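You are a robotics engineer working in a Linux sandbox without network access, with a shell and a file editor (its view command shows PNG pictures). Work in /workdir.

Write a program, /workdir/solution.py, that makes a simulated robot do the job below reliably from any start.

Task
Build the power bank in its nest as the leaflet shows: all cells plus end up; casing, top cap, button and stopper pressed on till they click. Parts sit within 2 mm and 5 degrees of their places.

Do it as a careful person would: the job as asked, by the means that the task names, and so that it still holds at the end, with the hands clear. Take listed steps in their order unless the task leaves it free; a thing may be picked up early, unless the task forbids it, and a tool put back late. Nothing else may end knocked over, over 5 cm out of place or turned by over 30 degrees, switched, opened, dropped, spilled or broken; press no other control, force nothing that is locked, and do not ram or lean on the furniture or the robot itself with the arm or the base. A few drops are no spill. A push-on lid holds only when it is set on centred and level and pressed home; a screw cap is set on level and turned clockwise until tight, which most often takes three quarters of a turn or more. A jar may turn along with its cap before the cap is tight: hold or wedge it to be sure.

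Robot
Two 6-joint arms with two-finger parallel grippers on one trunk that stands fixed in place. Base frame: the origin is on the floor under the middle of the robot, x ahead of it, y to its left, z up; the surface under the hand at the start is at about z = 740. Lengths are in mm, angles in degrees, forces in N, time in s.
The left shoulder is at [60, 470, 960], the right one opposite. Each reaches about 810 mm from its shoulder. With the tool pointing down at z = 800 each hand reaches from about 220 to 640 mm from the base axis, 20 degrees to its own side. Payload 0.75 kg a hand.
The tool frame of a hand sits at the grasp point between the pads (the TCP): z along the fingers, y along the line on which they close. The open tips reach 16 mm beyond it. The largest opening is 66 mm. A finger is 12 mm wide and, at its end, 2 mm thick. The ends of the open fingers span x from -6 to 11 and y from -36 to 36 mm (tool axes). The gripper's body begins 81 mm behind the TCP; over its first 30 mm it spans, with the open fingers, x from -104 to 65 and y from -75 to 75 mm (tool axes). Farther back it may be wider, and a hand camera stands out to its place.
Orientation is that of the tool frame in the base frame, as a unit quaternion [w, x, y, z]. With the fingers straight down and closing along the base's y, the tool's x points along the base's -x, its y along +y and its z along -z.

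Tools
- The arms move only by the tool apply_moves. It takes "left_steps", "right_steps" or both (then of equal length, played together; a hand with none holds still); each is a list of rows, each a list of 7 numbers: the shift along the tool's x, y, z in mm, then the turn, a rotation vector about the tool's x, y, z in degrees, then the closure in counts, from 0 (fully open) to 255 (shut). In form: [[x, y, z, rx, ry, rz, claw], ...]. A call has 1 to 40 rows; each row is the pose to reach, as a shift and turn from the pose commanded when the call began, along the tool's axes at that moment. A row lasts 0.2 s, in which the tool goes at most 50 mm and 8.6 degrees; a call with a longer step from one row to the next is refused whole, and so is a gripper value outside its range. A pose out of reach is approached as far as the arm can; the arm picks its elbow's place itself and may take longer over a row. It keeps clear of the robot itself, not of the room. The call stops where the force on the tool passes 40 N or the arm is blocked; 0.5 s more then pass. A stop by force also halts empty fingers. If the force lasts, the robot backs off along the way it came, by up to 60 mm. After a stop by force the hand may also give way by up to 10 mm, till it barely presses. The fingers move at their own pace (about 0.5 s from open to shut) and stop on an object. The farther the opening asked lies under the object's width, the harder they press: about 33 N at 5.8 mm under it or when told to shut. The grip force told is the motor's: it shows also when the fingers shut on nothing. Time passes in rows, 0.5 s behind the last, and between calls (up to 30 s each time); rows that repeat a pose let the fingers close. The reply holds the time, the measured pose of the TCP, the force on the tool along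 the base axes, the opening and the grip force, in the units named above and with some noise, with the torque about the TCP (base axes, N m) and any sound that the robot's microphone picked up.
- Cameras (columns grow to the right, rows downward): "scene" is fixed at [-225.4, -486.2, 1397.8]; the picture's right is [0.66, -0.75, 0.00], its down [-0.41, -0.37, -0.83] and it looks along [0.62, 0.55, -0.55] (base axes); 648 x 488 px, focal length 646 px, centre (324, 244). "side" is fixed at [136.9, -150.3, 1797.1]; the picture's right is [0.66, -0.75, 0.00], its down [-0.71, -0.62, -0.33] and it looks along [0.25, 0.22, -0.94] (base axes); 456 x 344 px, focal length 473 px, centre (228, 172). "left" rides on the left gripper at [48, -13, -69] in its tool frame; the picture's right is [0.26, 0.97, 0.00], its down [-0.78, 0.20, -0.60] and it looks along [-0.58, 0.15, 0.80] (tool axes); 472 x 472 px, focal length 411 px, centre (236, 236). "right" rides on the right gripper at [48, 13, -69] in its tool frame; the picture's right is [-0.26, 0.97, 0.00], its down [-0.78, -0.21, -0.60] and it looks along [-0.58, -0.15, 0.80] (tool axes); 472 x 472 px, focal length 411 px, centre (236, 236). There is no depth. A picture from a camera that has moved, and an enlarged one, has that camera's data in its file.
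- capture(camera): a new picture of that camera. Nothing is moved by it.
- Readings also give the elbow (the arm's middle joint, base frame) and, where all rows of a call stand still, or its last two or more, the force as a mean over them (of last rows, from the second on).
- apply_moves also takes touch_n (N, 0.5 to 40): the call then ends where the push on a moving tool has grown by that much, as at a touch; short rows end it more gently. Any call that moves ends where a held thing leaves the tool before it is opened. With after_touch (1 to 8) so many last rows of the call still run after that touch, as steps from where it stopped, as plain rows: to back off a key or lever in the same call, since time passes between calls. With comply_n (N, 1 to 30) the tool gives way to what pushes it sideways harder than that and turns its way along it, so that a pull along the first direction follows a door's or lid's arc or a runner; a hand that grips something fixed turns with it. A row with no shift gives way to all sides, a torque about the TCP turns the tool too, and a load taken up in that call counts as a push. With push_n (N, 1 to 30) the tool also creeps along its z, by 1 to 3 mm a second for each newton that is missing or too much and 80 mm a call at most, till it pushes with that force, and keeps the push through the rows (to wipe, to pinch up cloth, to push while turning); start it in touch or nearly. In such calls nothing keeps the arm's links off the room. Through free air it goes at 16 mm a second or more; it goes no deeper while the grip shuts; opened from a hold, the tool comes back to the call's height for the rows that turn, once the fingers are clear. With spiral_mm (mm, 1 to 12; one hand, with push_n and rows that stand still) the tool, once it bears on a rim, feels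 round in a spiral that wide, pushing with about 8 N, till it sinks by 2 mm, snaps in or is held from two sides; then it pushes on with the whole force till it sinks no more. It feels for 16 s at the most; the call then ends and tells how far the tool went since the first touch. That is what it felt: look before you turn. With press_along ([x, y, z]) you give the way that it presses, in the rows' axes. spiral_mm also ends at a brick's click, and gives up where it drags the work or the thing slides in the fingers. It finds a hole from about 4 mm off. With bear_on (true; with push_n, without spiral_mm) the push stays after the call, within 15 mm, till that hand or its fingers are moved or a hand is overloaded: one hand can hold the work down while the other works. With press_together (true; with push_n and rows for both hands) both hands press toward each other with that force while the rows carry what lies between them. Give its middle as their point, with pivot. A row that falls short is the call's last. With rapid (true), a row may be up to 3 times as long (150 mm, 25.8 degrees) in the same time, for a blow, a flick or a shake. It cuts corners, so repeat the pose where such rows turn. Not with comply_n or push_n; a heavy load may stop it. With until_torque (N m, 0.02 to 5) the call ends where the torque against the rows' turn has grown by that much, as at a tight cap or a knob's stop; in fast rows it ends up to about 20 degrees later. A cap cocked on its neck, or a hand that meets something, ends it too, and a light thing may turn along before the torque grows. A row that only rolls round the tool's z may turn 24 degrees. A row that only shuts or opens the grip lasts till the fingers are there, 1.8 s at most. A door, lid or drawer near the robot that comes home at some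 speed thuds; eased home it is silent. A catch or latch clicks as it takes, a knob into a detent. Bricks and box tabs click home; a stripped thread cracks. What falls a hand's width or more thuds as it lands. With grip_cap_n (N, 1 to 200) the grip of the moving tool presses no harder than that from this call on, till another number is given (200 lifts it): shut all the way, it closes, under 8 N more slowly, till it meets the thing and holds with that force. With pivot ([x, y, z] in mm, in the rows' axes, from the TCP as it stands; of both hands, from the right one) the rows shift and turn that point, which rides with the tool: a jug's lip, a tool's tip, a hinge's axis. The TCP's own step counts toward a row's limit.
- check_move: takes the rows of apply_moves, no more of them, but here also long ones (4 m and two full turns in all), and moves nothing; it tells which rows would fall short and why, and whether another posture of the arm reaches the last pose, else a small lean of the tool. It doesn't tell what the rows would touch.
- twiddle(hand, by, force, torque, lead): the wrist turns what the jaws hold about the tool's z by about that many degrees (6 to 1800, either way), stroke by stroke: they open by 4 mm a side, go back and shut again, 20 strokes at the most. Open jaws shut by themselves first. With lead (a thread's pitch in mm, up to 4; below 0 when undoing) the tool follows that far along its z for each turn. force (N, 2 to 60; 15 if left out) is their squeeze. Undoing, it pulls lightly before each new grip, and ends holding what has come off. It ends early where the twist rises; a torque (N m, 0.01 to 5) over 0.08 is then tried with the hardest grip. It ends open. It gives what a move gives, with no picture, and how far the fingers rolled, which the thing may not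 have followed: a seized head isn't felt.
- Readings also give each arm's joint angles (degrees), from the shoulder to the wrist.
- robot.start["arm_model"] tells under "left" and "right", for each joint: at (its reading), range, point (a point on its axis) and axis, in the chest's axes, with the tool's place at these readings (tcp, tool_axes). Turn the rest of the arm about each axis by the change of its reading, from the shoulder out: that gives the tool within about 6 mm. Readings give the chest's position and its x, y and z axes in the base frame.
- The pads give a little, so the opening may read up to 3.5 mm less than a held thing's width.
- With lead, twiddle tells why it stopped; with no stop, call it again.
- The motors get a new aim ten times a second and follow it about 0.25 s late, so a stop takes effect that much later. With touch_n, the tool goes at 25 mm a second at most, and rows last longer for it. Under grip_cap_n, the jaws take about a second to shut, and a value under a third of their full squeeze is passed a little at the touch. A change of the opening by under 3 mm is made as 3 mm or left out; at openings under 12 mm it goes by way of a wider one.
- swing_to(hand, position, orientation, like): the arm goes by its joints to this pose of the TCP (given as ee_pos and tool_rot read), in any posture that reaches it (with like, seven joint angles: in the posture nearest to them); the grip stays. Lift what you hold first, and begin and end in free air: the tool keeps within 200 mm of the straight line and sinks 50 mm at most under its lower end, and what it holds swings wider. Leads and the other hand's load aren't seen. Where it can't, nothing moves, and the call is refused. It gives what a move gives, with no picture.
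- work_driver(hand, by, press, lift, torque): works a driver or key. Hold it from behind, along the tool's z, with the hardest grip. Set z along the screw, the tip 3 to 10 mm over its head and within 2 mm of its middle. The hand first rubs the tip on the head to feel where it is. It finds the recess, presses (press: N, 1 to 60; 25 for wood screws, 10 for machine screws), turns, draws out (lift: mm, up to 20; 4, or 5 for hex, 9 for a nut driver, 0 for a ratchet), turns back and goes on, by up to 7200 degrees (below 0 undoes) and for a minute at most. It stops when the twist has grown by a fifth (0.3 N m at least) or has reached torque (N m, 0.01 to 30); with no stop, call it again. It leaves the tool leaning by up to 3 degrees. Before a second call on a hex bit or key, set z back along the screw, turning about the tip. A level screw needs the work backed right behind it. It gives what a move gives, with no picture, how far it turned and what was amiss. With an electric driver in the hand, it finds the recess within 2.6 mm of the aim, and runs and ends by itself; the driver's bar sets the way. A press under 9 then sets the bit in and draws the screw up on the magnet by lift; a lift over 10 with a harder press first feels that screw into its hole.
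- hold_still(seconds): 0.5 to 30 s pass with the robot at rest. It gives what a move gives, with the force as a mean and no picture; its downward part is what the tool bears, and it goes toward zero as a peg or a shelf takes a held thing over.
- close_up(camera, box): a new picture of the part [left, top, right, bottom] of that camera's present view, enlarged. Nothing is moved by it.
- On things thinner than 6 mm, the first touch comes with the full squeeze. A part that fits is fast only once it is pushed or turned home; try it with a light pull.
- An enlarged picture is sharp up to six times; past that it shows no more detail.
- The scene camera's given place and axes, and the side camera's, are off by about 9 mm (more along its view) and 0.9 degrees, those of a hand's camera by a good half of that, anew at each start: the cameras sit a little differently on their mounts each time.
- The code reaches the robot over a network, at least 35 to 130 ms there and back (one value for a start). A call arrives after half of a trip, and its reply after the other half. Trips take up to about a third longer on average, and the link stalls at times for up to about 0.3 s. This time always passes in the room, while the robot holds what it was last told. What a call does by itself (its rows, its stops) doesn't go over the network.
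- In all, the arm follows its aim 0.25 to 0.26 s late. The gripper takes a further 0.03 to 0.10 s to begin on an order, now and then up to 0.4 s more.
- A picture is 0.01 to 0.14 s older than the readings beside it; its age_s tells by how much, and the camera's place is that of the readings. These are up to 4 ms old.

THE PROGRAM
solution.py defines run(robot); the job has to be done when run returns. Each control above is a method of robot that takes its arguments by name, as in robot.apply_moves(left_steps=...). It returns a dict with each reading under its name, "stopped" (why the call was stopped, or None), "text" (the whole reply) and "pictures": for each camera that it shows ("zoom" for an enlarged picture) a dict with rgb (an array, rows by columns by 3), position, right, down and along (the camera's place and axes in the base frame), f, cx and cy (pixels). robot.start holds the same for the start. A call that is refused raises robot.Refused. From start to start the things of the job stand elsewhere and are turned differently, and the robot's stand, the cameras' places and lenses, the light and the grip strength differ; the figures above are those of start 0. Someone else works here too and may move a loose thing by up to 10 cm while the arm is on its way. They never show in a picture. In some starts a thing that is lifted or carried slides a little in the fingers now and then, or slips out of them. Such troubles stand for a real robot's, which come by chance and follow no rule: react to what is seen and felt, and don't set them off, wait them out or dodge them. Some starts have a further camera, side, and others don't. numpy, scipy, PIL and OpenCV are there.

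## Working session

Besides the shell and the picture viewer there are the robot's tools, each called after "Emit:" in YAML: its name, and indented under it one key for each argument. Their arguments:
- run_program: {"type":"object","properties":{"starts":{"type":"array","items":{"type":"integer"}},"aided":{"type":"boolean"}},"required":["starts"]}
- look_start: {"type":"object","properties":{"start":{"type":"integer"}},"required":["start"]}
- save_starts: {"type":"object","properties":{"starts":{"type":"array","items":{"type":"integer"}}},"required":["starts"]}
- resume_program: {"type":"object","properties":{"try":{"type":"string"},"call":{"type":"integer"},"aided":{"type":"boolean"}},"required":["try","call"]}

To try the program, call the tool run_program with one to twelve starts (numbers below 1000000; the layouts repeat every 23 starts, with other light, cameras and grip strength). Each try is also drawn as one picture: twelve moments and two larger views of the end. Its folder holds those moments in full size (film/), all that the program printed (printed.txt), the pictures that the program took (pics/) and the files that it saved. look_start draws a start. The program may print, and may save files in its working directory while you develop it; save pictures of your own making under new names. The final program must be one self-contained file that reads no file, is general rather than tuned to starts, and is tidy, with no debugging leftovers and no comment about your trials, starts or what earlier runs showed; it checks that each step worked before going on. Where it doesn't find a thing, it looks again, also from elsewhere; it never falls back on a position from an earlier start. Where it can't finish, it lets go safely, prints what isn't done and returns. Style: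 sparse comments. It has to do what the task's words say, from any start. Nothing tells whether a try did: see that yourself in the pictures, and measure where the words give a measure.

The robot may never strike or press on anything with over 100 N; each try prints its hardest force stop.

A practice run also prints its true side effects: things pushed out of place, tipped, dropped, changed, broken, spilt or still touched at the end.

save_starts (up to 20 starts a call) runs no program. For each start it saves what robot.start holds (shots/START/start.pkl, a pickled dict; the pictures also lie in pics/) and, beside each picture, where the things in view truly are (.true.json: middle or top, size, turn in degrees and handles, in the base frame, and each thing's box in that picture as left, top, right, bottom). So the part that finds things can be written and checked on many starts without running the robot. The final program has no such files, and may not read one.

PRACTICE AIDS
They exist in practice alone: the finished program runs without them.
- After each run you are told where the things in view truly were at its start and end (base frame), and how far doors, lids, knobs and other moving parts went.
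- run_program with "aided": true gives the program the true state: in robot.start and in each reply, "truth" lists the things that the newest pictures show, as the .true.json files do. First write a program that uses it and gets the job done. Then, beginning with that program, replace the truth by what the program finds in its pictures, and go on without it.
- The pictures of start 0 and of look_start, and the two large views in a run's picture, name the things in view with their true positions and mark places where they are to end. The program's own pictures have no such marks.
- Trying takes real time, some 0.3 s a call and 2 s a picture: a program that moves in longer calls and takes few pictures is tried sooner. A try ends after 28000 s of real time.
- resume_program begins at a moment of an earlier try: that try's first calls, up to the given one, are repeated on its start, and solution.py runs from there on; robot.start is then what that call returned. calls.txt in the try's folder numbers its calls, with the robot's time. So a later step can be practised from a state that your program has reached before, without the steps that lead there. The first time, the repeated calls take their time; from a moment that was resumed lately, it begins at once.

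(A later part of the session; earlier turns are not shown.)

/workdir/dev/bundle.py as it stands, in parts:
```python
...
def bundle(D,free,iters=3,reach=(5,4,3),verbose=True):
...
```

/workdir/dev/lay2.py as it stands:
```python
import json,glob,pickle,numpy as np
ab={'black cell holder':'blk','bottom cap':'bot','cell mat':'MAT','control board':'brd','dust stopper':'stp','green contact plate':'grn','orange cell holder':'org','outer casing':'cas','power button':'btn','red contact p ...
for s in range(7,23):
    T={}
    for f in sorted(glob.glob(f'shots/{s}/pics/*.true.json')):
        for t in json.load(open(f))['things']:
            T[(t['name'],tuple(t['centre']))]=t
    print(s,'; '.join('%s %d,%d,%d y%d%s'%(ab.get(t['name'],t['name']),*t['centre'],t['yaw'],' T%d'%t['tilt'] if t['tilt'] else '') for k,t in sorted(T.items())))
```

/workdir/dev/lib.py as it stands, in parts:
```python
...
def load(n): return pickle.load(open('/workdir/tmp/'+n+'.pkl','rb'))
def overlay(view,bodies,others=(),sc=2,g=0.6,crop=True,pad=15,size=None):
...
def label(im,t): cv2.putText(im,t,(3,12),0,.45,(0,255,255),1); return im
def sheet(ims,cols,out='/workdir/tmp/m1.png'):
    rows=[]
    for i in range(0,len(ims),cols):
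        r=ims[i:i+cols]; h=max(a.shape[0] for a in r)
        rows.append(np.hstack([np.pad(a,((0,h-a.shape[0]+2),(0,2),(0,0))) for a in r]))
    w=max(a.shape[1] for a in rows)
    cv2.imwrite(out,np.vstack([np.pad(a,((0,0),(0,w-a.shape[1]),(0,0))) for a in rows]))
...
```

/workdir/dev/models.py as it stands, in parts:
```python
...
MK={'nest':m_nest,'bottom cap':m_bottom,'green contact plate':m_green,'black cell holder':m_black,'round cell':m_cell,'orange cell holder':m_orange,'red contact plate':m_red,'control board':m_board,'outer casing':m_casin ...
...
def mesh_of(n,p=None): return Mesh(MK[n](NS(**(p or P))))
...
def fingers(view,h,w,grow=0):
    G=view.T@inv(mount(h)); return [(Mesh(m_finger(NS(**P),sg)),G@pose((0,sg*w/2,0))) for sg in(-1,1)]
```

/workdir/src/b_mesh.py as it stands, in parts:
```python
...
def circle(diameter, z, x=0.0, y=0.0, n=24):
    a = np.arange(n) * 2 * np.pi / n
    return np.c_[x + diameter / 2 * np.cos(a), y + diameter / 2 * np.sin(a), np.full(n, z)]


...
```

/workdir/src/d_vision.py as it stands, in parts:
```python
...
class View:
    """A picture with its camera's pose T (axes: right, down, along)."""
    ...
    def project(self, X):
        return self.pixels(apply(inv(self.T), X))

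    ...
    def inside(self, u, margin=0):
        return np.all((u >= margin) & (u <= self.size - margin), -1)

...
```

```bash
cd /workdir; for f in dev/lib.py dev/models.py dev/P.json dev/bundle.py dev/x5.py dev/guard.py dev/build.sh dev/show.py dev/base0.py; do echo "#### $f"; cat $f; echo; done
```

```text
#### dev/lib.py
import glob,pickle,time,sys,os,json
for _f in sorted(glob.glob('/workdir/src/*.py')): exec(compile(open(_f).read(),_f,'exec'))
np.set_printoptions(precision=2,suppress=True,linewidth=200)
def load(n): return pickle.load(open('/workdir/tmp/'+n+'.pkl','rb'))
def overlay(view,bodies,others=(),sc=2,g=0.6,crop=True,pad=15,size=None):
    X,u,n,st=visible_edges(view,list(bodies),list(others),1500)
    im=np.ascontiguousarray(view.rgb[...,::-1]); im=(255*(im/255.)**g).astype(np.uint8)
    lo=np.zeros(2,int)
    if crop and len(u):
        lo=np.maximum(u.min(0)-pad,0).astype(int); hi=np.minimum(u.max(0)+pad,view.size).astype(int); im=im[lo[1]:hi[1],lo[0]:hi[0]]
    if size: sc=size/max(im.shape[:2])
    im=cv2.resize(im,None,fx=sc,fy=sc,interpolation=cv2.INTER_CUBIC)
    if len(u):
        o,s=edge_candidates(view,u,n,st,3); ok=(s*np.exp(-.5*(o/.8)**2)).max(1)>.3
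        for p,k in zip((u-lo)*sc,ok):
            x,y=int(p[0]),int(p[1]); im[max(y-1,0):y+1,max(x-1,0):x+1]=(0,255,0) if k else (0,0,255)
    return im
def label(im,t): cv2.putText(im,t,(3,12),0,.45,(0,255,255),1); return im
def sheet(ims,cols,out='/workdir/tmp/m1.png'):
    rows=[]
    for i in range(0,len(ims),cols):
        r=ims[i:i+cols]; h=max(a.shape[0] for a in r)
        rows.append(np.hstack([np.pad(a,((0,h-a.shape[0]+2),(0,2),(0,0))) for a in r]))
    w=max(a.shape[1] for a in rows)
    cv2.imwrite(out,np.vstack([np.pad(a,((0,0),(0,w-a.shape[1]),(0,0))) for a in rows]))
def rectify(view,T,z,xr,yr,s,grid=5,g=0.6):
    u=(np.arange(xr[0]*s,xr[1]*s)+.5)/s; v=(np.arange(yr[1]*s,yr[0]*s,-1)-.5)/s
    X=apply(T,np.stack(np.broadcast_arrays(u[None],v[:,None],z),-1))
    q=(view.project(X)-.5).astype(np.float32)
    im=cv2.remap(np.ascontiguousarray(view.rgb[...,::-1]),q[...,0],q[...,1],cv2.INTER_CUBIC); im=(255*(im/255.)**g).astype(np.uint8); o=im.copy()
    for a in range(int(np.ceil(xr[0]/grid))*grid,int(xr[1]),grid):
        x=int((a-xr[0])*s); cv2.line(o,(x,0),(x,9999),(0,0,255),1); [cv2.putText(k,str(a),(x+1,10),0,.35,(255,0,0),1) for k in(im,o)]
    for a in range(int(np.ceil(yr[0]/grid))*grid,int(yr[1]),grid):
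        x=int((yr[1]-a)*s); cv2.line(o,(0,x),(9999,x),(0,0,255),1); [cv2.putText(k,str(a),(0,x-1),0,.35,(255,0,0),1) for k in(im,o)]
    return cv2.addWeighted(im,.75,o,.25,0)
I4=np.eye(4)

#### dev/models.py
# parametric models (dev): P holds the dimensions
P=dict(nL=149.,nW=61.,nPL=117.,nPW=36.,nSx=68.,nSy=24.3,nSd=7.,nTx=28.7,nTy=24.7,nTl=42.5,nTw=8.,nH=11.,nWl=15.,nSh=.6,nP=4.,
 bL=110.,bW=29.,bF=3.,bRL=106.8,bRW=25.8,bIL=104.8,bIW=23.,bH=11.,bFl=3.,
 gL=104.,gW=22.,gH=2.,gD=12.5,gP=20.,gT=.5,
 kL=104.,kW=22.,kH=12.,kD=18.8,kP=20.,kC=.5,
 cD=18.,cH=65.,cR=14.5,cN=7.5,cC=1.,
 oL=104.,oW=22.,oH=8.,oR=10.,oT=15.,oIW=12.,oIL=96.,oD=18.8,oP=20.,oPl=9.,oPw=8.,oPt=1.3,
 rL=100.,rW=19.,rH=2.,rSl=92.,rSw=5.,
 dL=100.,dW=19.,dH=1.6,dA=-26.,dAl=14.,dAw=6.5,dAh=8.,dC=0.,dCl=9.,dCw=3.4,dCh=7.,dQ=15.,dQl=10.,dQh=4.5,dS=34.,dSl=6.,dSh=3.5,dK1=-41.,dK2=43.,dK3=-12.,
 sL=110.,sW=29.,sH=82.,sT=1.,sR=3.,
 tL=110.,tW=29.,tF=3.,tH=10.,tRL=106.8,tRW=25.8,tA=-26.,tAl=13.,tAw=5.,tB=32.,tBl=7.,tC=0.,tCl=11.,tCw=5.2,tD=10.5,tDp=3.8,tDd=1.8,tO=1.,
 uD=13.,uS=6.,uH=12.,uZ=4.5,uT=4.,uC=1.8,
 pL=17.,pW=10.4,pH=12.,pZ=4.5,pSl=12.4,pSw=4.6,pC=1.8,pT=1.,pR=3.)
if os.path.exists('/workdir/dev/P.json'): P.update(json.load(open('/workdir/dev/P.json')))
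def slab(L,W,z0,z1,r,c,paint):
    return loft([outline(L-2*c,W-2*c,z0,r-c),outline(L,W,z0+c,r),outline(L,W,z1-c,r),outline(L-2*c,W-2*c,z1,r-c)],paint)
def ring(outer,inner,paint): return loft([outer,inner],paint,ends=False)
def m_nest(p):
    z=-p.nP
    f=block(p.nL,p.nW,z-6,z,'base',radius=5)+block(p.nPL,p.nPW,z,0,'white')
    for sx,sy in itertools.product((-1,1),repeat=2):
        f+=loft([circle(p.nSd,h,sx*p.nSx,sy*p.nSy,16) for h in (z,z+p.nSh)],'silver')
        f+=block(p.nWl,3,0,p.nH,'white',sx*(p.nPL-p.nWl)/2,sy*(p.nPW-3)/2)+block(3,p.nPW/2-4,0,p.nH,'white',sx*(p.nPL-3)/2,sy*(p.nPW/4-1))
    for sx,c in((1,'green'),(-1,'yellow')): f+=patch(outline(p.nTl,p.nTw,z+.1,0,sx*p.nTx,-p.nTy),c)
    return f
def m_bottom(p):
    return loft([outline(p.bL-1,p.bW-1,0,3),outline(p.bL,p.bW,.5,3.5),outline(p.bL,p.bW,p.bF,3.5),outline(p.bRL,p.bRW,p.bF,1.5),outline(p.bRL,p.bRW,p.bH,1.5),outline(p.bIL,p.bIW,p.bH,.1),outline(p.bIL,p.bIW,p.bFl,.1)],'black')
def m_green(p):
    return block(p.gL,p.gW,0,p.gH,'pcb')+sum((loft([circle(p.gD,z,k*p.gP) for z in(p.gH,p.gH+p.gT)],'silver') for k in range(-2,3)),[])
def bored(L,W,H,D,pitch,c,paint):
    f=loft([outline(L,W,0),outline(L,W,H)],paint,ends=False)
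    for k in range(-2,3):
        x=k*pitch; x0=-L/2 if k==-2 else x-pitch/2; x1=L/2 if k==2 else x+pitch/2
        f+=loft([square_round(x0,x1,W,H,x),circle(D+2*c,H,x),circle(D,H-c,x),circle(D,0,x),square_round(x0,x1,W,0,x)],paint,ends=False)
    return f
def m_black(p): return bored(p.kL,p.kW,p.kH,p.kD,p.kP,p.kC,'black')
def m_cell(p):
    H=p.cH-.6
    return loft([circle(p.cD-2*p.cC,0,n=32),circle(p.cD,p.cC,n=32),circle(p.cD,H-p.cC,n=32),circle(p.cD-2*p.cC,H,n=32)],'purple')+patch(circle(p.cR,H+.05),'white')+loft([circle(p.cN,z) for z in(H,p.cH)],'silver')
def m_orange(p):
    f=bored(p.oL,p.oW,p.oH,p.oD,p.oP,.01,'orange')+loft([outline(p.oL,p.oW,p.oH),outline(p.oL,p.oW,p.oR),outline(p.oIL,p.oIW,p.oR),outline(p.oIL,p.oIW,p.oH),outline(p.oL,p.oW,p.oH)],'orange',ends=False)
    for sx,sy in itertools.product((-1,1),repeat=2):
        f+=block(p.oPl,p.oPt,p.oR,p.oT,'orange',sx*(p.oL-p.oPl)/2,sy*(p.oW-p.oPt)/2)+block(p.oPt,p.oPw,p.oR,p.oT,'orange',sx*(p.oL-p.oPt)/2,sy*(p.oW-p.oPw)/2)
    return f
def m_red(p): return block(p.rL,p.rW,0,p.rH,'red')+patch(outline(p.rSl,p.rSw,p.rH+.1),'silver')
def m_board(p):
    h=p.dH
    f=block(p.dL,p.dW,0,h,'blue')+block(p.dAl,p.dAw,h,h+p.dAh,'silver',p.dA)+patch(outline(p.dAl-1.8,p.dAw-1.8,h+p.dAh+.05,0,p.dA),'hole')
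    f+=block(p.dCl,p.dCw,h,h+p.dCh,'silver',p.dC,radius=p.dCw/2-.05)+block(p.dQl,p.dQl,h,h+p.dQh,'ink',p.dQ,radius=2)+block(p.dSl,p.dSl,h,h+p.dSh,'silver',p.dS)
    f+=loft([circle(3.5,z,p.dS,n=12) for z in(h+p.dSh,11)],'hole')
    return f
def m_casing(p):
    o=[outline(p.sL,p.sW,z,p.sR) for z in(0,p.sH)]; i=[outline(p.sL-2*p.sT,p.sW-2*p.sT,z,p.sR-p.sT) for z in(p.sH,0)]
    return loft(o+i+o[:1],'grey',ends=False)
def m_top(p):
    H=p.tH; z=H+.05
    f=loft([outline(p.tRL,p.tRW,0,1.5),outline(p.tRL,p.tRW,H-p.tF,1.5),outline(p.tL,p.tW,H-p.tF,3.5),outline(p.tL,p.tW,H-.5,3.5),outline(p.tL-1,p.tW-1,H,3)],'black')
    for x,l,w in((p.tA,p.tAl,p.tAw),(p.tB,p.tBl,p.tBl)):
        f+=ring(outline(l+2*p.tO,w+2*p.tO,z,1,x),outline(l,w,z,.05,x),'silver')
    f+=ring(outline(p.tCl,p.tCw,z,p.tCw/2-.01,p.tC),outline(p.tCl-2*p.tO,p.tCw-2*p.tO,z,p.tCw/2-p.tO-.01,p.tC),'silver')
    for k in range(4): f+=patch(circle(p.tDd,z,p.tD+k*p.tDp,n=8),'silver')
    return f
def m_button(p):
    return loft([circle(d,z) for d,z in((p.uT,0),(p.uS,p.uC),(p.uS,p.uZ),(p.uD-1,p.uZ),(p.uD,p.uZ+.5),(p.uD,p.uH-.5),(p.uD-1,p.uH))],'green')
def m_stopper(p):
    return loft([outline(p.pSl-2*p.pT,p.pSw-2*p.pT,0),outline(p.pSl,p.pSw,p.pC),outline(p.pSl,p.pSw,p.pZ)],'yellow')+slab(p.pL,p.pW,p.pZ,p.pH,p.pR,.5,'yellow')
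MK={'nest':m_nest,'bottom cap':m_bottom,'green contact plate':m_green,'black cell holder':m_black,'round cell':m_cell,'orange cell holder':m_orange,'red contact plate':m_red,'control board':m_board,'outer casing':m_casing,'top cap':m_top,'power button':m_button,'dust stopper':m_stopper}
PFX=dict(zip(MK,'nbgkcordstup'))
from types import SimpleNamespace as NS
def mesh_of(n,p=None): return Mesh(MK[n](NS(**(p or P))))
P0=dict(fZ=16.,fX0=-2.3,fX1=7.8,fT=1.2,fA0=-18.5,fA1=21.,fI=3.7,fO=21.,fG=0.)
for k in P0: P.setdefault(k,P0[k])
def m_finger(p,sg=1):
    secs=[(-57,-17,24,6,25),(-50,-25,32,5.6,25),(-40,-24,32,4.8,24.5),(-33,-21,27,4.2,23),(-27,p.fA0,p.fA1,p.fI,p.fO),(p.fZ,p.fX0,p.fX1,p.fG,p.fG+p.fT)]
    return loft([outline(x1-x0,o-i,z,0,(x0+x1)/2,sg*(o+i)/2) for z,x0,x1,i,o in secs],'finger')
def mount(h):
    sg=-1 if h=='left' else 1
    c=np.array([48,12.6*sg,-69.4]); al=unit(-c); r=unit(np.array([-c[1],c[0],0])); return pose(c,np.c_[r,np.cross(al,r),al])
def fingers(view,h,w,grow=0):
    G=view.T@inv(mount(h)); return [(Mesh(m_finger(NS(**P),sg)),G@pose((0,sg*w/2,0))) for sg in(-1,1)]

#### dev/P.json
{"gP": 20.4, "gD": 13.0, "kP": 20.4, "oP": 20.4, "kD": 19.3, "oD": 19.2, "nPW": 37, "nPL": 117, "rSl": 90.0, "tA": -28, "tC": -2, "tB": 32, "tD": 9, "tDp": 4, "tAl": 12.2, "tAw": 4.8, "tO": 1.2, "tCl": 10.6, "tCw": 4.8, "tDd": 2, "tBl": 6.2, "dA": -28, "dAl": 14.5, "dAw": 6.8, "dC": -1, "dS": 33, "dQl": 10, "gL": 103.6, "gW": 21.8, "kC": 0.2, "kL": 103.6, "kW": 21.8, "oL": 103.6, "oW": 21.8, "oIW": 11.5, "oPl": 7.5, "oPw": 7, "oPt": 1.0, "bIL": 104.4, "bIW": 22.6, "bRL": 106.8, "bRW": 25.2}
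#### dev/bundle.py
exec(open('/workdir/dev/lib.py').read()); exec(open('/workdir/dev/models.py').read())
import scipy.sparse as sp, scipy.sparse.linalg as spl
HT={'bottom cap':11,'green contact plate':3,'black cell holder':12,'round cell':65,'orange cell holder':15,'red contact plate':2,'control board':11,'outer casing':82,'top cap':10,'power button':12,'dust stopper':12}
def truth_pose(t):
    R=rot((0,0,t['yaw']))@rot((t['tilt'] if t['tilt']>60 else 0,0,0))
    if t['tilt']==0: return pose((*t['centre'][:2],t['foot_top_z'][0]),R)
    return pose(np.array(t['centre'])-R[:,2]*HT[t['name']]/2,R)
def scene(truth,nest):
    O=[dict(n=t['name'],T=truth_pose(t),cov=spread((.3,.3,.05),(.05,.05,.3 if 'cell'!=t['name'][-4:] else .01)) if t['tilt']==0 else spread(.5,(3,3,.5))) for t in truth if t['name'] in HT and not(t['name']=='round cell' and t['tilt'])]
    if nest: O.append(dict(n='nest',T=pose((*nest[:2],750),rot((0,0,nest[2]))),cov=spread((30,30,.05),(.05,.05,10))))
    for o in O: o['T0']=o['T'].copy()
    return O
def locate(v,O,M,h,w,wide=True):
    fg=fingers(v,h,w); c=v.on_plane((236,150),745); 
    grp=[(M[o['n']],pose(-c)@o['T']) for o in O if v.inside(v.project(o['T'][:3,3]),-60) and (o['n']!='nest' or o.get('ok'))]
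    if not grp: return 0
    fs=[Fit([v],grp,pose(c+(dx,dy,0)),spread(8,2.5),fg,count=250,rounds=4) for dx,dy in ([(0,0),(12,0),(-12,0),(0,12),(0,-12)] if wide else [(0,0)])]
    f=max(fs,key=lambda f:f.score); v.T=pose(c)@inv(f.T)@v.T; return f.score
if __name__=='__main__' and sys.argv[1]=='init':
    M={n:mesh_of(n) for n in MK}; D=[]
    LOG,MOV=pickle.load(open('/workdir/runs/008_start22/log.pkl','rb'))
    E2=load('e2'); A=[dict(e,zoom=E2[i+1]['pic']) for i,e in enumerate(E2) if i%2==0]
    for name,L in (('s22',LOG),('s7',A)):
        tr={(t['name'],tuple(t['centre'])):t for e in L for t in e['truth']}.values()
        O=scene(tr,(497,70,-90) if name=='s22' else (447,125,-90)); S=[]
        for e in L:
            v=View(e['pic']); Tr=v.T.copy(); w=e['r'][e['cam']+'_grip_width']; sc=locate(v,O,M,e['cam'],w)
            S.append(dict(e=e,T=v.T,Tr=Tr,sc=sc,w=w,h=e['cam']))
        print(name,np.array([s['sc'] for s in S]))
        best=[]
        for s in S:
            v=View(s['e']['pic']); v.T=s['T']
            if s['sc']>.45 and v.inside(v.project(O[-1]['T'][:3,3]),110) and v.project(O[-1]['T'][:3,3])[1]<200:
                for dx,dy in itertools.product((-20,0,20),(-25,0,25)):
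                    f=Fit([v],[(M['nest'],I4)],shifted(O[-1]['T'],(dx,dy,0)),spread((10,10,1),(.5,.5,5)),fingers(v,s['h'],s['w'])); best.append((f.score,f.T))
            if len(best)>30: break
        sc,T=max(best,key=lambda b:b[0]); print('nest',sc,T[:3,3],rotvec(T[:3,:3]))
        O[-1]['T']=pose((*T[:2,3],750),rot((0,0,rotvec(T[:3,:3])[2]))); O[-1]['T0']=O[-1]['T'].copy(); O[-1]['ok']=True
        D.append((O,S))
    pickle.dump(D,open('tmp/bundle.pkl','wb'))
def bundle(D,free,iters=3,reach=(5,4,3),verbose=True):
    Pz=dict(P)
    for it in range(iters):
        M={n:mesh_of(n) for n in MK}; dM={}
        for k in free:
            n=[n for n in MK if PFX[n]==k[0]][0]; m=mesh_of(n,dict(P,**{k:P[k]+.013})); m0=mesh_of(n,dict(P,**{k:P[k]+.003}))
            if m.ends.shape==M[n].ends.shape==m0.ends.shape and np.abs(m.ends-M[n].ends).max()<.2: dM[k]=(m.ends-m0.ends)/.01
            elif it==0: print('topology',k)
        ks=list(dM); N=len(ks)+sum(6*(len(O)+len(S)) for O,S in D); H=np.zeros((N,N)); g=np.zeros(N); at=len(ks); stat={}
        for i,k in enumerate(ks): H[i,i]+=1/.7**2; g[i]-=(P[k]-Pz[k])/.7**2
        for O,S in D:
            for o in O:
                o['i']=at; W=np.linalg.inv(o['cov']); H[at:at+6,at:at+6]+=W; g[at:at+6]-=W@gap(o['T'],o['T0']); at+=6
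            for s in S:
                s['i']=at; H[at:at+6,at:at+6]+=np.eye(6)*.01; at+=6; s['H']=np.zeros((6,6)); good=[]
                if s['sc']<.33: continue
                for pic in (s['e']['pic'],s['e'].get('zoom')):
                    if pic is None: continue
                    v=View(pic); v.T=s['T']; fg=fingers(v,s['h'],s['w']-3); B=[(M[o['n']],o['T']) for o in O]; sig=.6*(v.f/411)**.6*(1 if it==iters-1 else 1.6)
                    for j,o in enumerate(O):
                        if not v.inside(v.project(o['T'][:3,3]),-40*v.f/411) or apply(inv(v.T),o['T'][:3,3])[2]>420: continue
                        X,u,n,st=visible_edges(v,[B[j]],B[:j]+B[j+1:]+fg,200)
                        if len(X)<10: continue
                        off,sc=edge_candidates(v,u,n,st,int(reach[min(it,2)]*(v.f/411)**.6)); w=sc*np.exp(-.5*(off/sig)**2); good+=list(w.max(1)); stat.setdefault(o['n'],[]).extend(w.max(1)); w/=w.sum(1,keepdims=True)+.25; W=w.sum(1); r=(w*off).sum(1)/(W+1e-9); W=W*.5
                        Jo=edge_jacobian(v,X,n,o['T'][:3,3]); Jc=-edge_jacobian(v,X,n,v.T[:3,3]); mine=[i for i,k in enumerate(ks) if k[0]==PFX[o['n']]]
                        Jp=np.zeros((len(X),len(mine)))
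                        if mine:
                            E=M[o['n']].ends; Xl=apply(inv(o['T']),X); d=E[:,1]-E[:,0]; t=np.clip(np.einsum('nej,ej->ne',Xl[:,None]-E[:,0],d)/(d*d).sum(1),0,1)
                            e=norm(E[:,0]+t[...,None]*d-Xl[:,None]).argmin(1); t=t[np.arange(len(X)),e][:,None]
                            for c,i in enumerate(mine): Jp[:,c]=np.sum(Jo[:,:3]*((dM[ks[i]][e,0]*(1-t)+dM[ks[i]][e,1]*t)@o['T'][:3,:3].T),1)
                        J=np.c_[Jp,Jo,Jc]; idx=np.r_[mine,o['i']+np.arange(6),s['i']+np.arange(6)].astype(int)
                        H[np.ix_(idx,idx)]+=J.T@(W[:,None]*J); g[idx]+=J.T@(W*r); s['H']+=Jc.T@(W[:,None]*Jc)
                s['q']=np.mean(good) if good else 0
        x=np.linalg.solve(H,g)*1.3
        for i,k in enumerate(ks): P[k]=round(P[k]+x[i],3)
        for O,S in D:
            for o in O+S: o['T']=nudged(o['T'],x[o['i']:o['i']+6])
        print(it,{n[:5]:round(np.mean(v),2) for n,v in stat.items()},flush=True)
    sd=np.sqrt(np.diag(np.linalg.inv(H)))
    print(' '.join('%s=%.2f%s'%(k,P[k],'?' if sd[i]>.15 else '') for i,k in enumerate(ks)))

#### dev/x5.py
import pickle,time
def run(robot):
    tr=robot.start['truth']; rng=np.random.default_rng(int(tr[0]['centre'][0])); LOG=[]; MOV=[]
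    r=robot.start
    def meas(h):
        q=list(r[h+'_tool_rot']); return pose(r[h+'_ee_pos'],Rotation.from_quat(q[1:]+q[:1]).as_matrix())
    SH={'left':np.array([60,470,960.]),'right':np.array([60,-470,960.])}
    C={h:meas(h) for h in SH}; claw={h:0 for h in SH}
    def go(h,q,hold=0):
        nonlocal r
        q0=solve_joints(SH[h],C[h]); n=1
        while True:
            Ts=chain(SH[h],np.linspace(q0,q,n+1))[0]; D=inv(Ts[:-1])@Ts[1:]
            if norm(D[:,:3,3]).max()<48 and norm(rotvec(D[:,:3,:3])).max()<8.2: break
            n+=1
        for k in range(1,n+1,36):
            D=inv(C[h])@Ts[k:k+36]; rows=np.c_[D[:,:3,3],rotvec(D[:,:3,:3]),np.full(len(D),claw[h])].tolist()
            r=robot.apply_moves(**{h+'_steps':rows+rows[-1:]*hold}); C[h]=Ts[k:k+36][-1]
            if r['stopped']: print(r['stopped'])
        MOV.append(dict(h=h,C=C[h],M=meas(h),r={k:v for k,v in r.items() if k not in('pictures','truth')}))
    for h,o in (('left','right'),('right','left')):
        sg=-1 if h=='left' else 1
        go(o,np.array([0,-10,85,0,100,0.]))
        c=np.array([48,13*sg,-69.]); al=unit(-c); ray=unit(al+np.array([-.78,-.2*sg,-.6])*(160-236)/411)
        k=0
        while k<42:
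            t=tr[rng.integers(len(tr))]; X=np.array(t['centre'])
            if 'mat' in t['name']: X=np.array([490,t['centre'][1]+240,750]) if 'cell' in t['name'] else X
            R=rot([0,0,rng.uniform(-180,180)])@rot([0,rng.uniform(-25,35),0])@rot([rng.uniform(-20,20),0,0])@DOWN
            T=pose(X-R@(c+ray*rng.uniform(210,330)),R); q=solve_joints(SH[h],T)
            if not np.all((q>LOWER_LIMIT+4)&(q<UPPER_LIMIT-4)): continue
            path=chain(SH[h],np.linspace(solve_joints(SH[h],C[h]),q,12))[0]
            P=apply(path,[(0,0,16),(0,40,16),(0,-40,16),(-110,0,-100),(65,0,-75),(0,80,-70),(0,-80,-70)])
            if P[...,2].min()<850 or (P[...,0]-0.4*(P[...,2]-740)).max()>530 or P[...,0].min()<200 or (P[...,1]*sg).max()>230: continue
            if abs(q[5]-solve_joints(SH[h],C[h])[5])>130: continue
            k+=1; claw[h]=[0,0,0,255,150][k%5]
            go(h,q,2 if claw[h] or k%5==0 else 0)
            if k%2:
                for amp in (0.3,1.0):
                    go(h,solve_joints(SH[h],C[h])+rng.choice([-1,1],6)*amp*np.array([1,1,1,1.5,1.5,1.5]))
            p=robot.capture(camera=h); e=dict(tag=t['name'],cam=h,pic=p['pictures'][h],r=MOV[-1]['r'],truth=p['truth'],C=C[h],mov=len(MOV)-1); LOG.append(e)
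            if k%2==0:
                e['zoom']=robot.close_up(camera=h,box=[116,30,356,270])['pictures']['zoom']
    pickle.dump((LOG,MOV),open('log.pkl','wb'))

#### dev/guard.py
import signal,os,threading,time as _time
def _guard(limit):
    def boom(*a): raise KeyboardInterrupt('watchdog')
    try: signal.signal(signal.SIGALRM,boom); signal.alarm(int(limit))
    except ValueError: print('no alarm')
    t=threading.Timer(limit+40,lambda:os._exit(3)); t.daemon=True; t.start()

#### dev/build.sh
#!/bin/bash
# build.sh [files...] -> solution.py
cd /workdir; cat "$@" > solution.py; python3 -m py_compile solution.py && wc -l solution.py

#### dev/show.py
import sys,pickle,cv2,numpy as np,re
L=pickle.load(open('tmp/'+sys.argv[1]+'.pkl','rb'))
sel=[(i,e) for i,e in enumerate(L) if re.search(sys.argv[2],e['tag'])]
cols=int(sys.argv[3]); sc=float(sys.argv[4]) if len(sys.argv)>4 else 1; g=float(sys.argv[5]) if len(sys.argv)>5 else 1
ims=[]
for i,e in sel:
    im=np.ascontiguousarray(e['pic']['rgb'][...,::-1]); im=(255*(im/255.)**g).astype(np.uint8)
    im=cv2.resize(im,None,fx=sc,fy=sc,interpolation=cv2.INTER_CUBIC if sc>1 else cv2.INTER_AREA)
    cv2.putText(im,'%d %s'%(i,e['tag']),(3,12),0,.45,(0,255,255),1); ims.append(im)
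h=max(i.shape[0] for i in ims);w=max(i.shape[1] for i in ims)
M=np.zeros(((len(ims)+cols-1)//cols*h,cols*w,3),np.uint8)
for n,i in enumerate(ims): M[n//cols*h:n//cols*h+i.shape[0],n%cols*w:n%cols*w+i.shape[1]]=i
cv2.imwrite('tmp/m1.png',M)

#### dev/base0.py
import time, pickle, numpy as np
from scipy.spatial.transform import Rotation as Rot
np.set_printoptions(precision=2,suppress=True,linewidth=200)
def rot(v): return Rot.from_rotvec(np.asarray(v,float),degrees=True).as_matrix()
def rv(R): return Rot.from_matrix(R).as_rotvec(degrees=True)
DOWN=np.diag([-1.,1,-1])
class A:
    def __init__(s,robot,h):
        s.robot,s.h,s.r,s.claw=robot,h,robot.start,0
    @property
    def p(s): return np.array(s.r[s.h+'_ee_pos'],float)
    @property
    def R(s):
        q=list(s.r[s.h+'_tool_rot']); return Rot.from_quat(q[1:]+q[:1]).as_matrix()
    @property
    def f(s): return np.array(s.r[s.h+'_contact_force'],float)
    def rel(s,d,w=(0,0,0),step=30,hold=0,**kw):
        d=s.R.T@np.asarray(d,float); w=s.R.T@np.asarray(w,float)
        n=int(max(1,np.ceil(np.linalg.norm(d)/step),np.ceil(np.linalg.norm(w)/8)))
        rows=[[*(d*k/n),*(w*k/n),s.claw] for k in range(1,n+1)]
        rows+= [rows[-1]]*hold
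        s.r=s.robot.apply_moves(**{s.h+'_steps':[[float(x) for x in r] for r in rows]},**kw)
        if s.r['stopped']: print('STOP',s.r['stopped'])
        return s.r
    def go(s,p,R,n=1,**kw):
        for i in range(n): s.rel(np.asarray(p)-s.p,rv(R@s.R.T),**kw)
    def grip(s,c,**kw):
        s.claw=c; return s.rel([0,0,0],hold=2,**kw)
    def look(s,target,dist,yaw,pitch,n=1):
        R=rot([0,0,yaw])@rot([0,pitch,0])@DOWN
        c=np.array([48,-13 if s.h=='left' else 13,-69.]); a=-c/np.linalg.norm(c)
        s.go(np.array(target)-R@a*(dist-85),R,n)
LOG=[]
def shot(robot,a,tag,box=None,cam=None):
    cam=cam or a.h
    r=robot.capture(camera=cam) if box is None else robot.close_up(camera=cam,box=box)
    p=r['pictures'][cam if box is None else 'zoom']
    LOG.append(dict(tag=tag,cam=cam,pic=p,r={k:v for k,v in a.r.items() if k not in('pictures',)},truth=r.get('truth')))
    return p
def dump(n): pickle.dump(LOG,open('/workdir/tmp/'+n+'.pkl','wb'))
def proj(p,X):
    d=np.asarray(X,float)-p['position']; z=d@p['along']
    return np.stack([p['cx']+p['f']*(d@p['right'])/z,p['cy']+p['f']*(d@p['down'])/z],-1)
def aim(a,target,dist,yaw,pitch,roll=0,v=150):
    R=rot([0,0,yaw])@rot([0,pitch,0])@rot([roll,0,0])@DOWN
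    sg=-1 if a.h=='left' else 1
    c=np.array([48,13*sg,-69.]); al=-c/np.linalg.norm(c); dn=np.array([-.78,-.2*sg,-.6])
    ray=al+dn*(v-236)/411; ray/=np.linalg.norm(ray)
    p=np.array(target)-R@(c+ray*dist)
    a.go(p,R,2)
    if np.linalg.norm(a.p-p)>15: print('short',a.p-p)
def zoom(robot,a,tag,X,size,p=None):
    p=p or shot(robot,a,tag)
    u=proj(p,X); h=size/2*p['f']/((np.array(X)-p['position'])@p['along'])
    b=[u[0]-h,u[1]-h,u[0]+h,u[1]+h]
    shot(robot,a,tag+'_z',[int(np.clip(x,0,472)) for x in b]); return p
def detail(robot,a,tag,X,size,col=None):
    import cv2
    p=shot(robot,a,tag); u=proj(p,X)
    if col is not None:
        hsv=cv2.cvtColor(p['rgb'],cv2.COLOR_RGB2HSV)
        m=((hsv[...,0]>=col[0])&(hsv[...,0]<=col[1])&(hsv[...,1]>110)&(hsv[...,2]>30)).astype(np.uint8)
        n,lab,st,c=cv2.connectedComponentsWithStats(m)
        ok=[i for i in range(1,n) if st[i,4]>60]
        if ok: u=c[min(ok,key=lambda i:np.linalg.norm(c[i]-u))]
    h=size/2*p['f']/((np.array(X)-p['position'])@p['along'])
    shot(robot,a,tag+'_z',[int(np.clip(x,0,472)) for x in [u[0]-h,u[1]-h,u[0]+h,u[1]+h]]); return p
```

```bash
cd /workdir; ls runs; ls runs/008_start22 | head; ls runs/008_start22/pics | wc -l; ls shots/0 shots/0/*; python3 dev/lay2.py
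```

```text
003_start16
004_start7
005_start7
006_start15
006_start17
007_start7
008_start13
008_start2
008_start21
008_start22
calls.txt
film
film.png
log.pkl
pics
printed.txt
solution.py
260
shots/0/start.pkl

shots/0:
pics
start.pkl

shots/0/pics:
000_left.json
000_left.png
000_left.true.json
000_right.json
000_right.png
000_right.true.json
000_scene.json
000_scene.png
000_scene.true.json
000_side.json
000_side.png
000_side.true.json
7 blk 323,76,746 y23; bot 307,217,745 y97; MAT 400,-95,750 y-90; brd 402,-95,758 y-90; stp 514,35,746 y-82; grn 339,365,754 y-90; org 377,244,751 y-78 T3; cas 526,163,754 y-90 T90; btn 336,19,746 y112; red 458,-95,754 y-90; c 311,-136,778 y111; c 460,252,772 y151; c 522,-95,778 y-90; c 570,-63,770 y175 T41; c 605,-125,772 y23; top 517,-277,745 y34
8 blk 412,97,749 y-78 T3; bot 485,199,751 y95; MAT 456,-227,750 y-87; brd 458,-227,758 y-87; stp 582,-43,746 y73 T180; grn 386,221,754 y-90; NMAT 447,221,746 y-90; org 397,-35,748 y-141; cas 634,295,758 y-14 T89; red 514,-224,754 y-87; c 332,-330,778 y157; c 552,-123,778 y-74; c 557,-81,749 y-90 T90; c 578,-220,778 y-87; c 732,-272,772 y114; top 384,-282,751 y91
9 blk 416,33,746 y-81; bot 304,333,751 y-102 T5; brd 452,-245,758 y-90; stp 441,-407,746 y-111; grn 365,245,754 y-92; NMAT 426,243,746 y-92; org 590,302,752 y-179 T5; cas 580,12,754 y-97 T90; btn 634,-268,746 y-70; red 508,-245,754 y-90; c 356,-24,772 y-93; c 360,-108,772 y84; c 366,-395,772 y105; c 572,-245,778 y-90; c 696,-271,772 y-42; top 380,-283,751 y-105
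10 blk 556,291,752 y-78; bot 366,459,749 y-20 T8; brd 452,-145,758 y-90; stp 554,101,746 y-130; grn 383,364,754 y-95; NMAT 443,359,746 y-95; org 354,200,748 y122; cas 492,181,758 y-7 T85; btn 410,83,746 y-158; red 508,-145,754 y-90; c 334,-143,778 y-147; c 572,-185,778 y-90; c 572,-105,778 y-90; c 585,-20,772 y80; c 620,-137,772 y-72; top 371,29,745 y171
11 blk 317,364,752 y77; bot 495,174,750 y-44 T5; brd 427,-125,758 y-91; stp 284,75,746 y37; grn 366,330,754 y-94; NMAT 427,326,746 y-94; org 500,371,754 y-79; cas 668,400,754 y-7 T90; btn 483,45,756 y-166; red 483,-126,754 y-91; c 328,-54,778 y11; c 464,-226,778 y158; c 547,-127,778 y-91; c 578,88,772 y-162; c 621,-165,772 y15; top 368,-55,751 y87
12 blk 456,200,746 y-179; bot 370,415,750 y114 T5; MAT 500,-145,750 y-90; brd 502,-145,758 y-90; stp 348,-18,746 y158; grn 434,326,754 y-89; org 499,425,751 y165 T20; cas 667,405,759 y162 T91; btn 341,143,746 y-101; red 558,-145,754 y-90; c 363,-163,778 y68; c 364,-217,778 y-135; c 368,-81,778 y-112; c 410,37,772 y-162; c 528,-284,772 y41; top 577,-46,751 y22
13 blk 496,219,752 y-46; bot 337,148,750 y111 T5; MAT 450,-245,750 y-90; brd 452,-245,758 y-90; stp 404,-344,752 y179; grn 393,234,754 y-90; NMAT 454,234,746 y-90; org 344,-23,748 y161; cas 576,234,787 y-90; red 508,-245,754 y-90; c 422,-156,778 y-12; c 530,-323,778 y89; c 572,-245,778 y-90; c 572,-10,772 y-106; c 650,-275,772 y21; top 596,-414,745 y46
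14 blk 417,230,752 y-93; bot 333,27,745 y-37; brd 435,-247,758 y-93; stp 514,-57,752 y104; grn 362,233,754 y-93; NMAT 423,229,746 y-93; org 478,325,752 y111 T5; cas 425,126,758 y177 T85; btn 572,-109,746 y147; red 491,-250,754 y-93; c 394,-46,772 y110; c 556,-213,778 y-93; c 562,-398,772 y131; c 606,-337,749 y94 T90; c 608,-254,759 y104 T72; top 326,-110,749 y-107 T4
15 blk 555,374,752 y34; bot 579,152,745 y80; MAT 450,-45,750 y-90; brd 452,-45,758 y-90; stp 366,113,746 y-51 T180; grn 388,411,754 y-92; org 340,194,748 y178; cas 579,484,760 y-72 T88; btn 332,-225,746 y-36; red 508,-45,754 y-90; c 370,-124,778 y-99; c 407,97,749 y-6 T90; c 471,33,778 y139; c 543,-105,778 y-57; c 572,-207,772 y-71; top 394,-45,751 y-90
16 blk 441,226,752 y-90; bot 303,275,751 y102; MAT 450,-245,750 y-90; brd 452,-245,758 y-90; stp 293,3,746 y1; grn 386,226,754 y-90; org 600,307,752 y-163 T11; cas 532,115,758 y21 T93; btn 513,-29,752 y-111; red 508,-245,754 y-90; c 388,-57,772 y24; c 402,-278,778 y-62; c 403,79,772 y-14; c 535,-415,772 y134; c 559,-43,772 y16; top 378,-14,745 y1
17 blk 572,426,751 y-30 T6; bot 301,391,751 y-89; brd 450,-81,758 y-88; stp 300,-186,748 y-8 T59; grn 358,392,754 y-89; NMAT 419,394,746 y-89; org 432,377,754 y64; cas 405,211,758 y149 T90; btn 435,43,746 y-43 T180; red 506,-80,754 y-88; c 533,252,772 y-138; c 534,-228,772 y46; c 569,-38,778 y-88; c 633,-208,772 y171; c 672,-127,772 y-14; top 386,25,750 y88 T6
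18 blk 469,71,746 y21; bot 295,291,749 y-89 T16; brd 445,-230,758 y-94; stp 356,-126,752 y22; grn 395,235,754 y-85; NMAT 456,240,746 y-85; org 327,59,748 y-39; cas 625,295,759 y-31 T88; btn 551,-60,746 y120; red 501,-234,754 y-94; c 341,-19,772 y114; c 386,-141,778 y-4; c 538,-286,778 y-177; c 569,-389,772 y156; c 644,-280,772 y48; top 414,-417,745 y6
19 blk 511,317,750 y-19 T7; bot 389,176,745 y106; MAT 443,-131,750 y-87; brd 445,-131,758 y-87; stp 373,-153,752 y-47; grn 382,392,754 y-81; org 497,12,748 y-4; cas 567,473,760 y20 T90; btn 396,39,746 y-11; red 500,-128,754 y-87; c 374,-77,778 y94; c 478,196,778 y170; c 518,-222,778 y132; c 557,201,772 y51; c 634,-171,772 y144; top 412,-244,749 y168 T10
20 blk 627,-39,746 y108; bot 348,273,751 y84; MAT 494,-265,750 y-86; brd 496,-265,758 y-86; stp 369,-99,746 y-146; grn 421,226,754 y-89; org 411,10,748 y74; cas 560,187,760 y-125 T90; btn 558,-361,752 y8; red 552,-262,754 y-86; c 514,91,772 y95; c 613,-217,778 y-86; c 614,-455,772 y118; c 618,-297,778 y-86; c 677,-258,749 y92 T90; top 487,-396,749 y78 T4
21 blk 310,105,746 y-161; bot 458,224,745 y165; MAT 400,-95,750 y-90; brd 402,-95,758 y-90; stp 491,77,746 y-45; grn 336,388,754 y-80; org 305,224,748 y142; cas 499,474,760 y111 T90; btn 280,48,746 y-8; red 458,-95,754 y-90; c 331,-64,778 y149; c 360,-106,778 y-33; c 486,-6,778 y-11; c 576,-136,772 y165; c 582,-211,772 y87; top 348,-187,751 y-87
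22 blk 312,185,746 y84; bot 419,186,745 y46; MAT 450,-145,750 y-90; brd 452,-145,758 y-90; stp 280,-85,746 y-45; grn 387,331,754 y-94; org 567,195,751 y73 T3; cas 389,87,754 y24 T90; btn 466,-10,746 y-51; red 508,-145,754 y-90; c 345,-52,778 y-70; c 364,-237,778 y158; c 504,2,778 y-27; c 572,-145,778 y-90; c 685,-176,772 y-38; top 398,-328,745 y-5
```

View /workdir/start0/pics/000_scene.png

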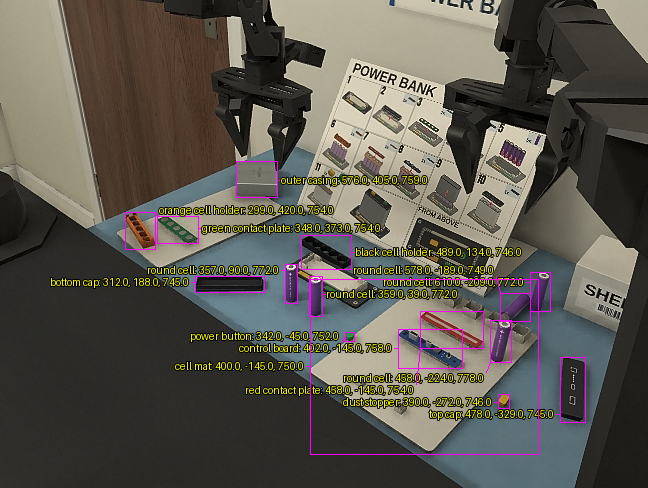

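```bash
cd /workdir; export OMP_NUM_THREADS=1 OPENBLAS_NUM_THREADS=1; cat > dev/t4.py <<'E'
exec(open('/workdir/dev/lib.py').read())
LOG,MOV=pickle.load(open('/workdir/runs/008_start22/log.pkl','rb'))
ims=[]
for i,e in enumerate(LOG):
    v=View(e['pic']); u=v.project(np.array([497,70,750.]))
    if v.inside(u,90) and u[1]<230:
        im=np.ascontiguousarray(v.rgb[...,::-1]).copy(); cv2.circle(im,tuple(int(x) for x in u),5,(0,0,255),1)
        ims.append(label(im,'%d %s'%(i,e['cam'])))
print(len(ims)); sheet(ims[:6],3)
E
timeout 100 python3 dev/t4.py
```

```text
9
```

View /workdir/tmp/m1.png

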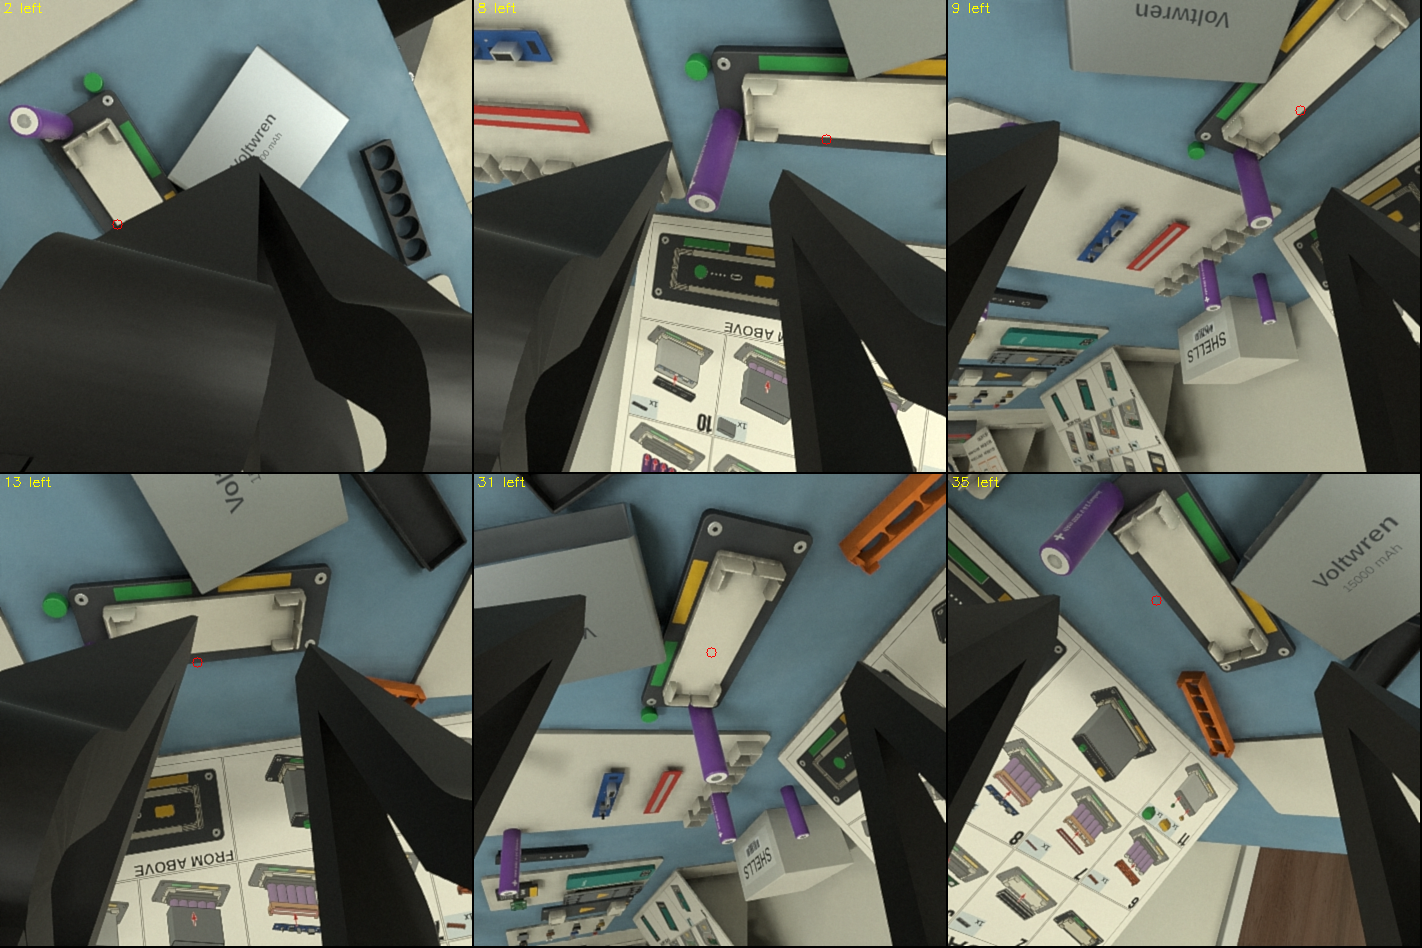

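```bash
cd /workdir; export OMP_NUM_THREADS=1 OPENBLAS_NUM_THREADS=1; sed -i "s/(497,70,-90) if/(488,75,-90) if/; s/if s\['sc'\]>.45 and v.inside(v.project(O\[-1\]\['T'\]\[:3,3\]),110) and v.project(O\[-1\]\['T'\]\[:3,3\])\[1\]<200/if s['sc']>.33 and v.inside(v.project(O[-1]['T'][:3,3]),80) and v.project(O[-1]['T'][:3,3])[1]<230/" dev/bundle.py; time timeout 400 python3 dev/bundle.py init
```

```text
s22 [0.39 0.72 0.44 0.41 0.37 0.38 0.33 0.42 0.42 0.53 0.56 0.36 0.44 0.35 0.34 0.5  0.42 0.56 0.47 0.49 0.34 0.3  0.53 0.67 0.58 0.5  0.39 0.52 0.54 0.48 0.46 0.43 0.31 0.33 0.45 0.36 0.47 0.48 0.45
 0.86 0.66 0.66 0.48 0.54 0.42 0.42 0.47 0.44 0.49 0.45 0.51 0.65 0.44 0.63 0.43 0.52 0.46 0.43 0.42 0.48 0.44 0.51 0.5  0.44 0.43 0.4  0.53 0.46 0.49 0.39 0.52 0.54 0.51 0.51 0.28 0.4  0.5  0.39
 0.45 0.48 0.57 0.49 0.6  0.52]
nest 0.45118968920515906 [486.8   73.22 753.51] [  1.04  -0.91 -89.9 ]
s7 [0.43 0.45 0.49 0.66 0.46 0.57 0.35 0.38 0.49 0.42 0.45 0.57 0.32 0.32 0.42 0.55 0.43 0.48 0.48 0.38 0.43 0.69 0.88 0.59]
nest 0.4740808772778412 [438.59 130.05 756.61] [ -0.19  -0.7  -90.03]
real	0m22.285s
user	0m22.010s
sys	0m0.264s
```

```bash
cd /workdir; export OMP_NUM_THREADS=1 OPENBLAS_NUM_THREADS=1; cat > dev/t5.py <<'E'
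import sys; A=sys.argv[1:]; sys.argv=['x','no']
exec(open('/workdir/dev/bundle.py').read())
D=pickle.load(open('tmp/'+A[0]+'.pkl','rb')); M={n:mesh_of(n) for n in MK}
O,S=D[int(A[1])]; ims=[]
for i in map(int,A[2:]):
    s=S[i]; v=View(s['e']['pic']); v.T=s['T']
    ims.append(label(overlay(v,[(M[o['n']],o['T']) for o in O],fingers(v,s['h'],s['w']),sc=1.3,crop=False),'%d %.2f'%(i,s.get('q',s['sc']))))
sheet(ims,3)
E
timeout 100 python3 dev/t5.py bundle 0 2 8 13 31 35 44
```

```text
(no output)
```

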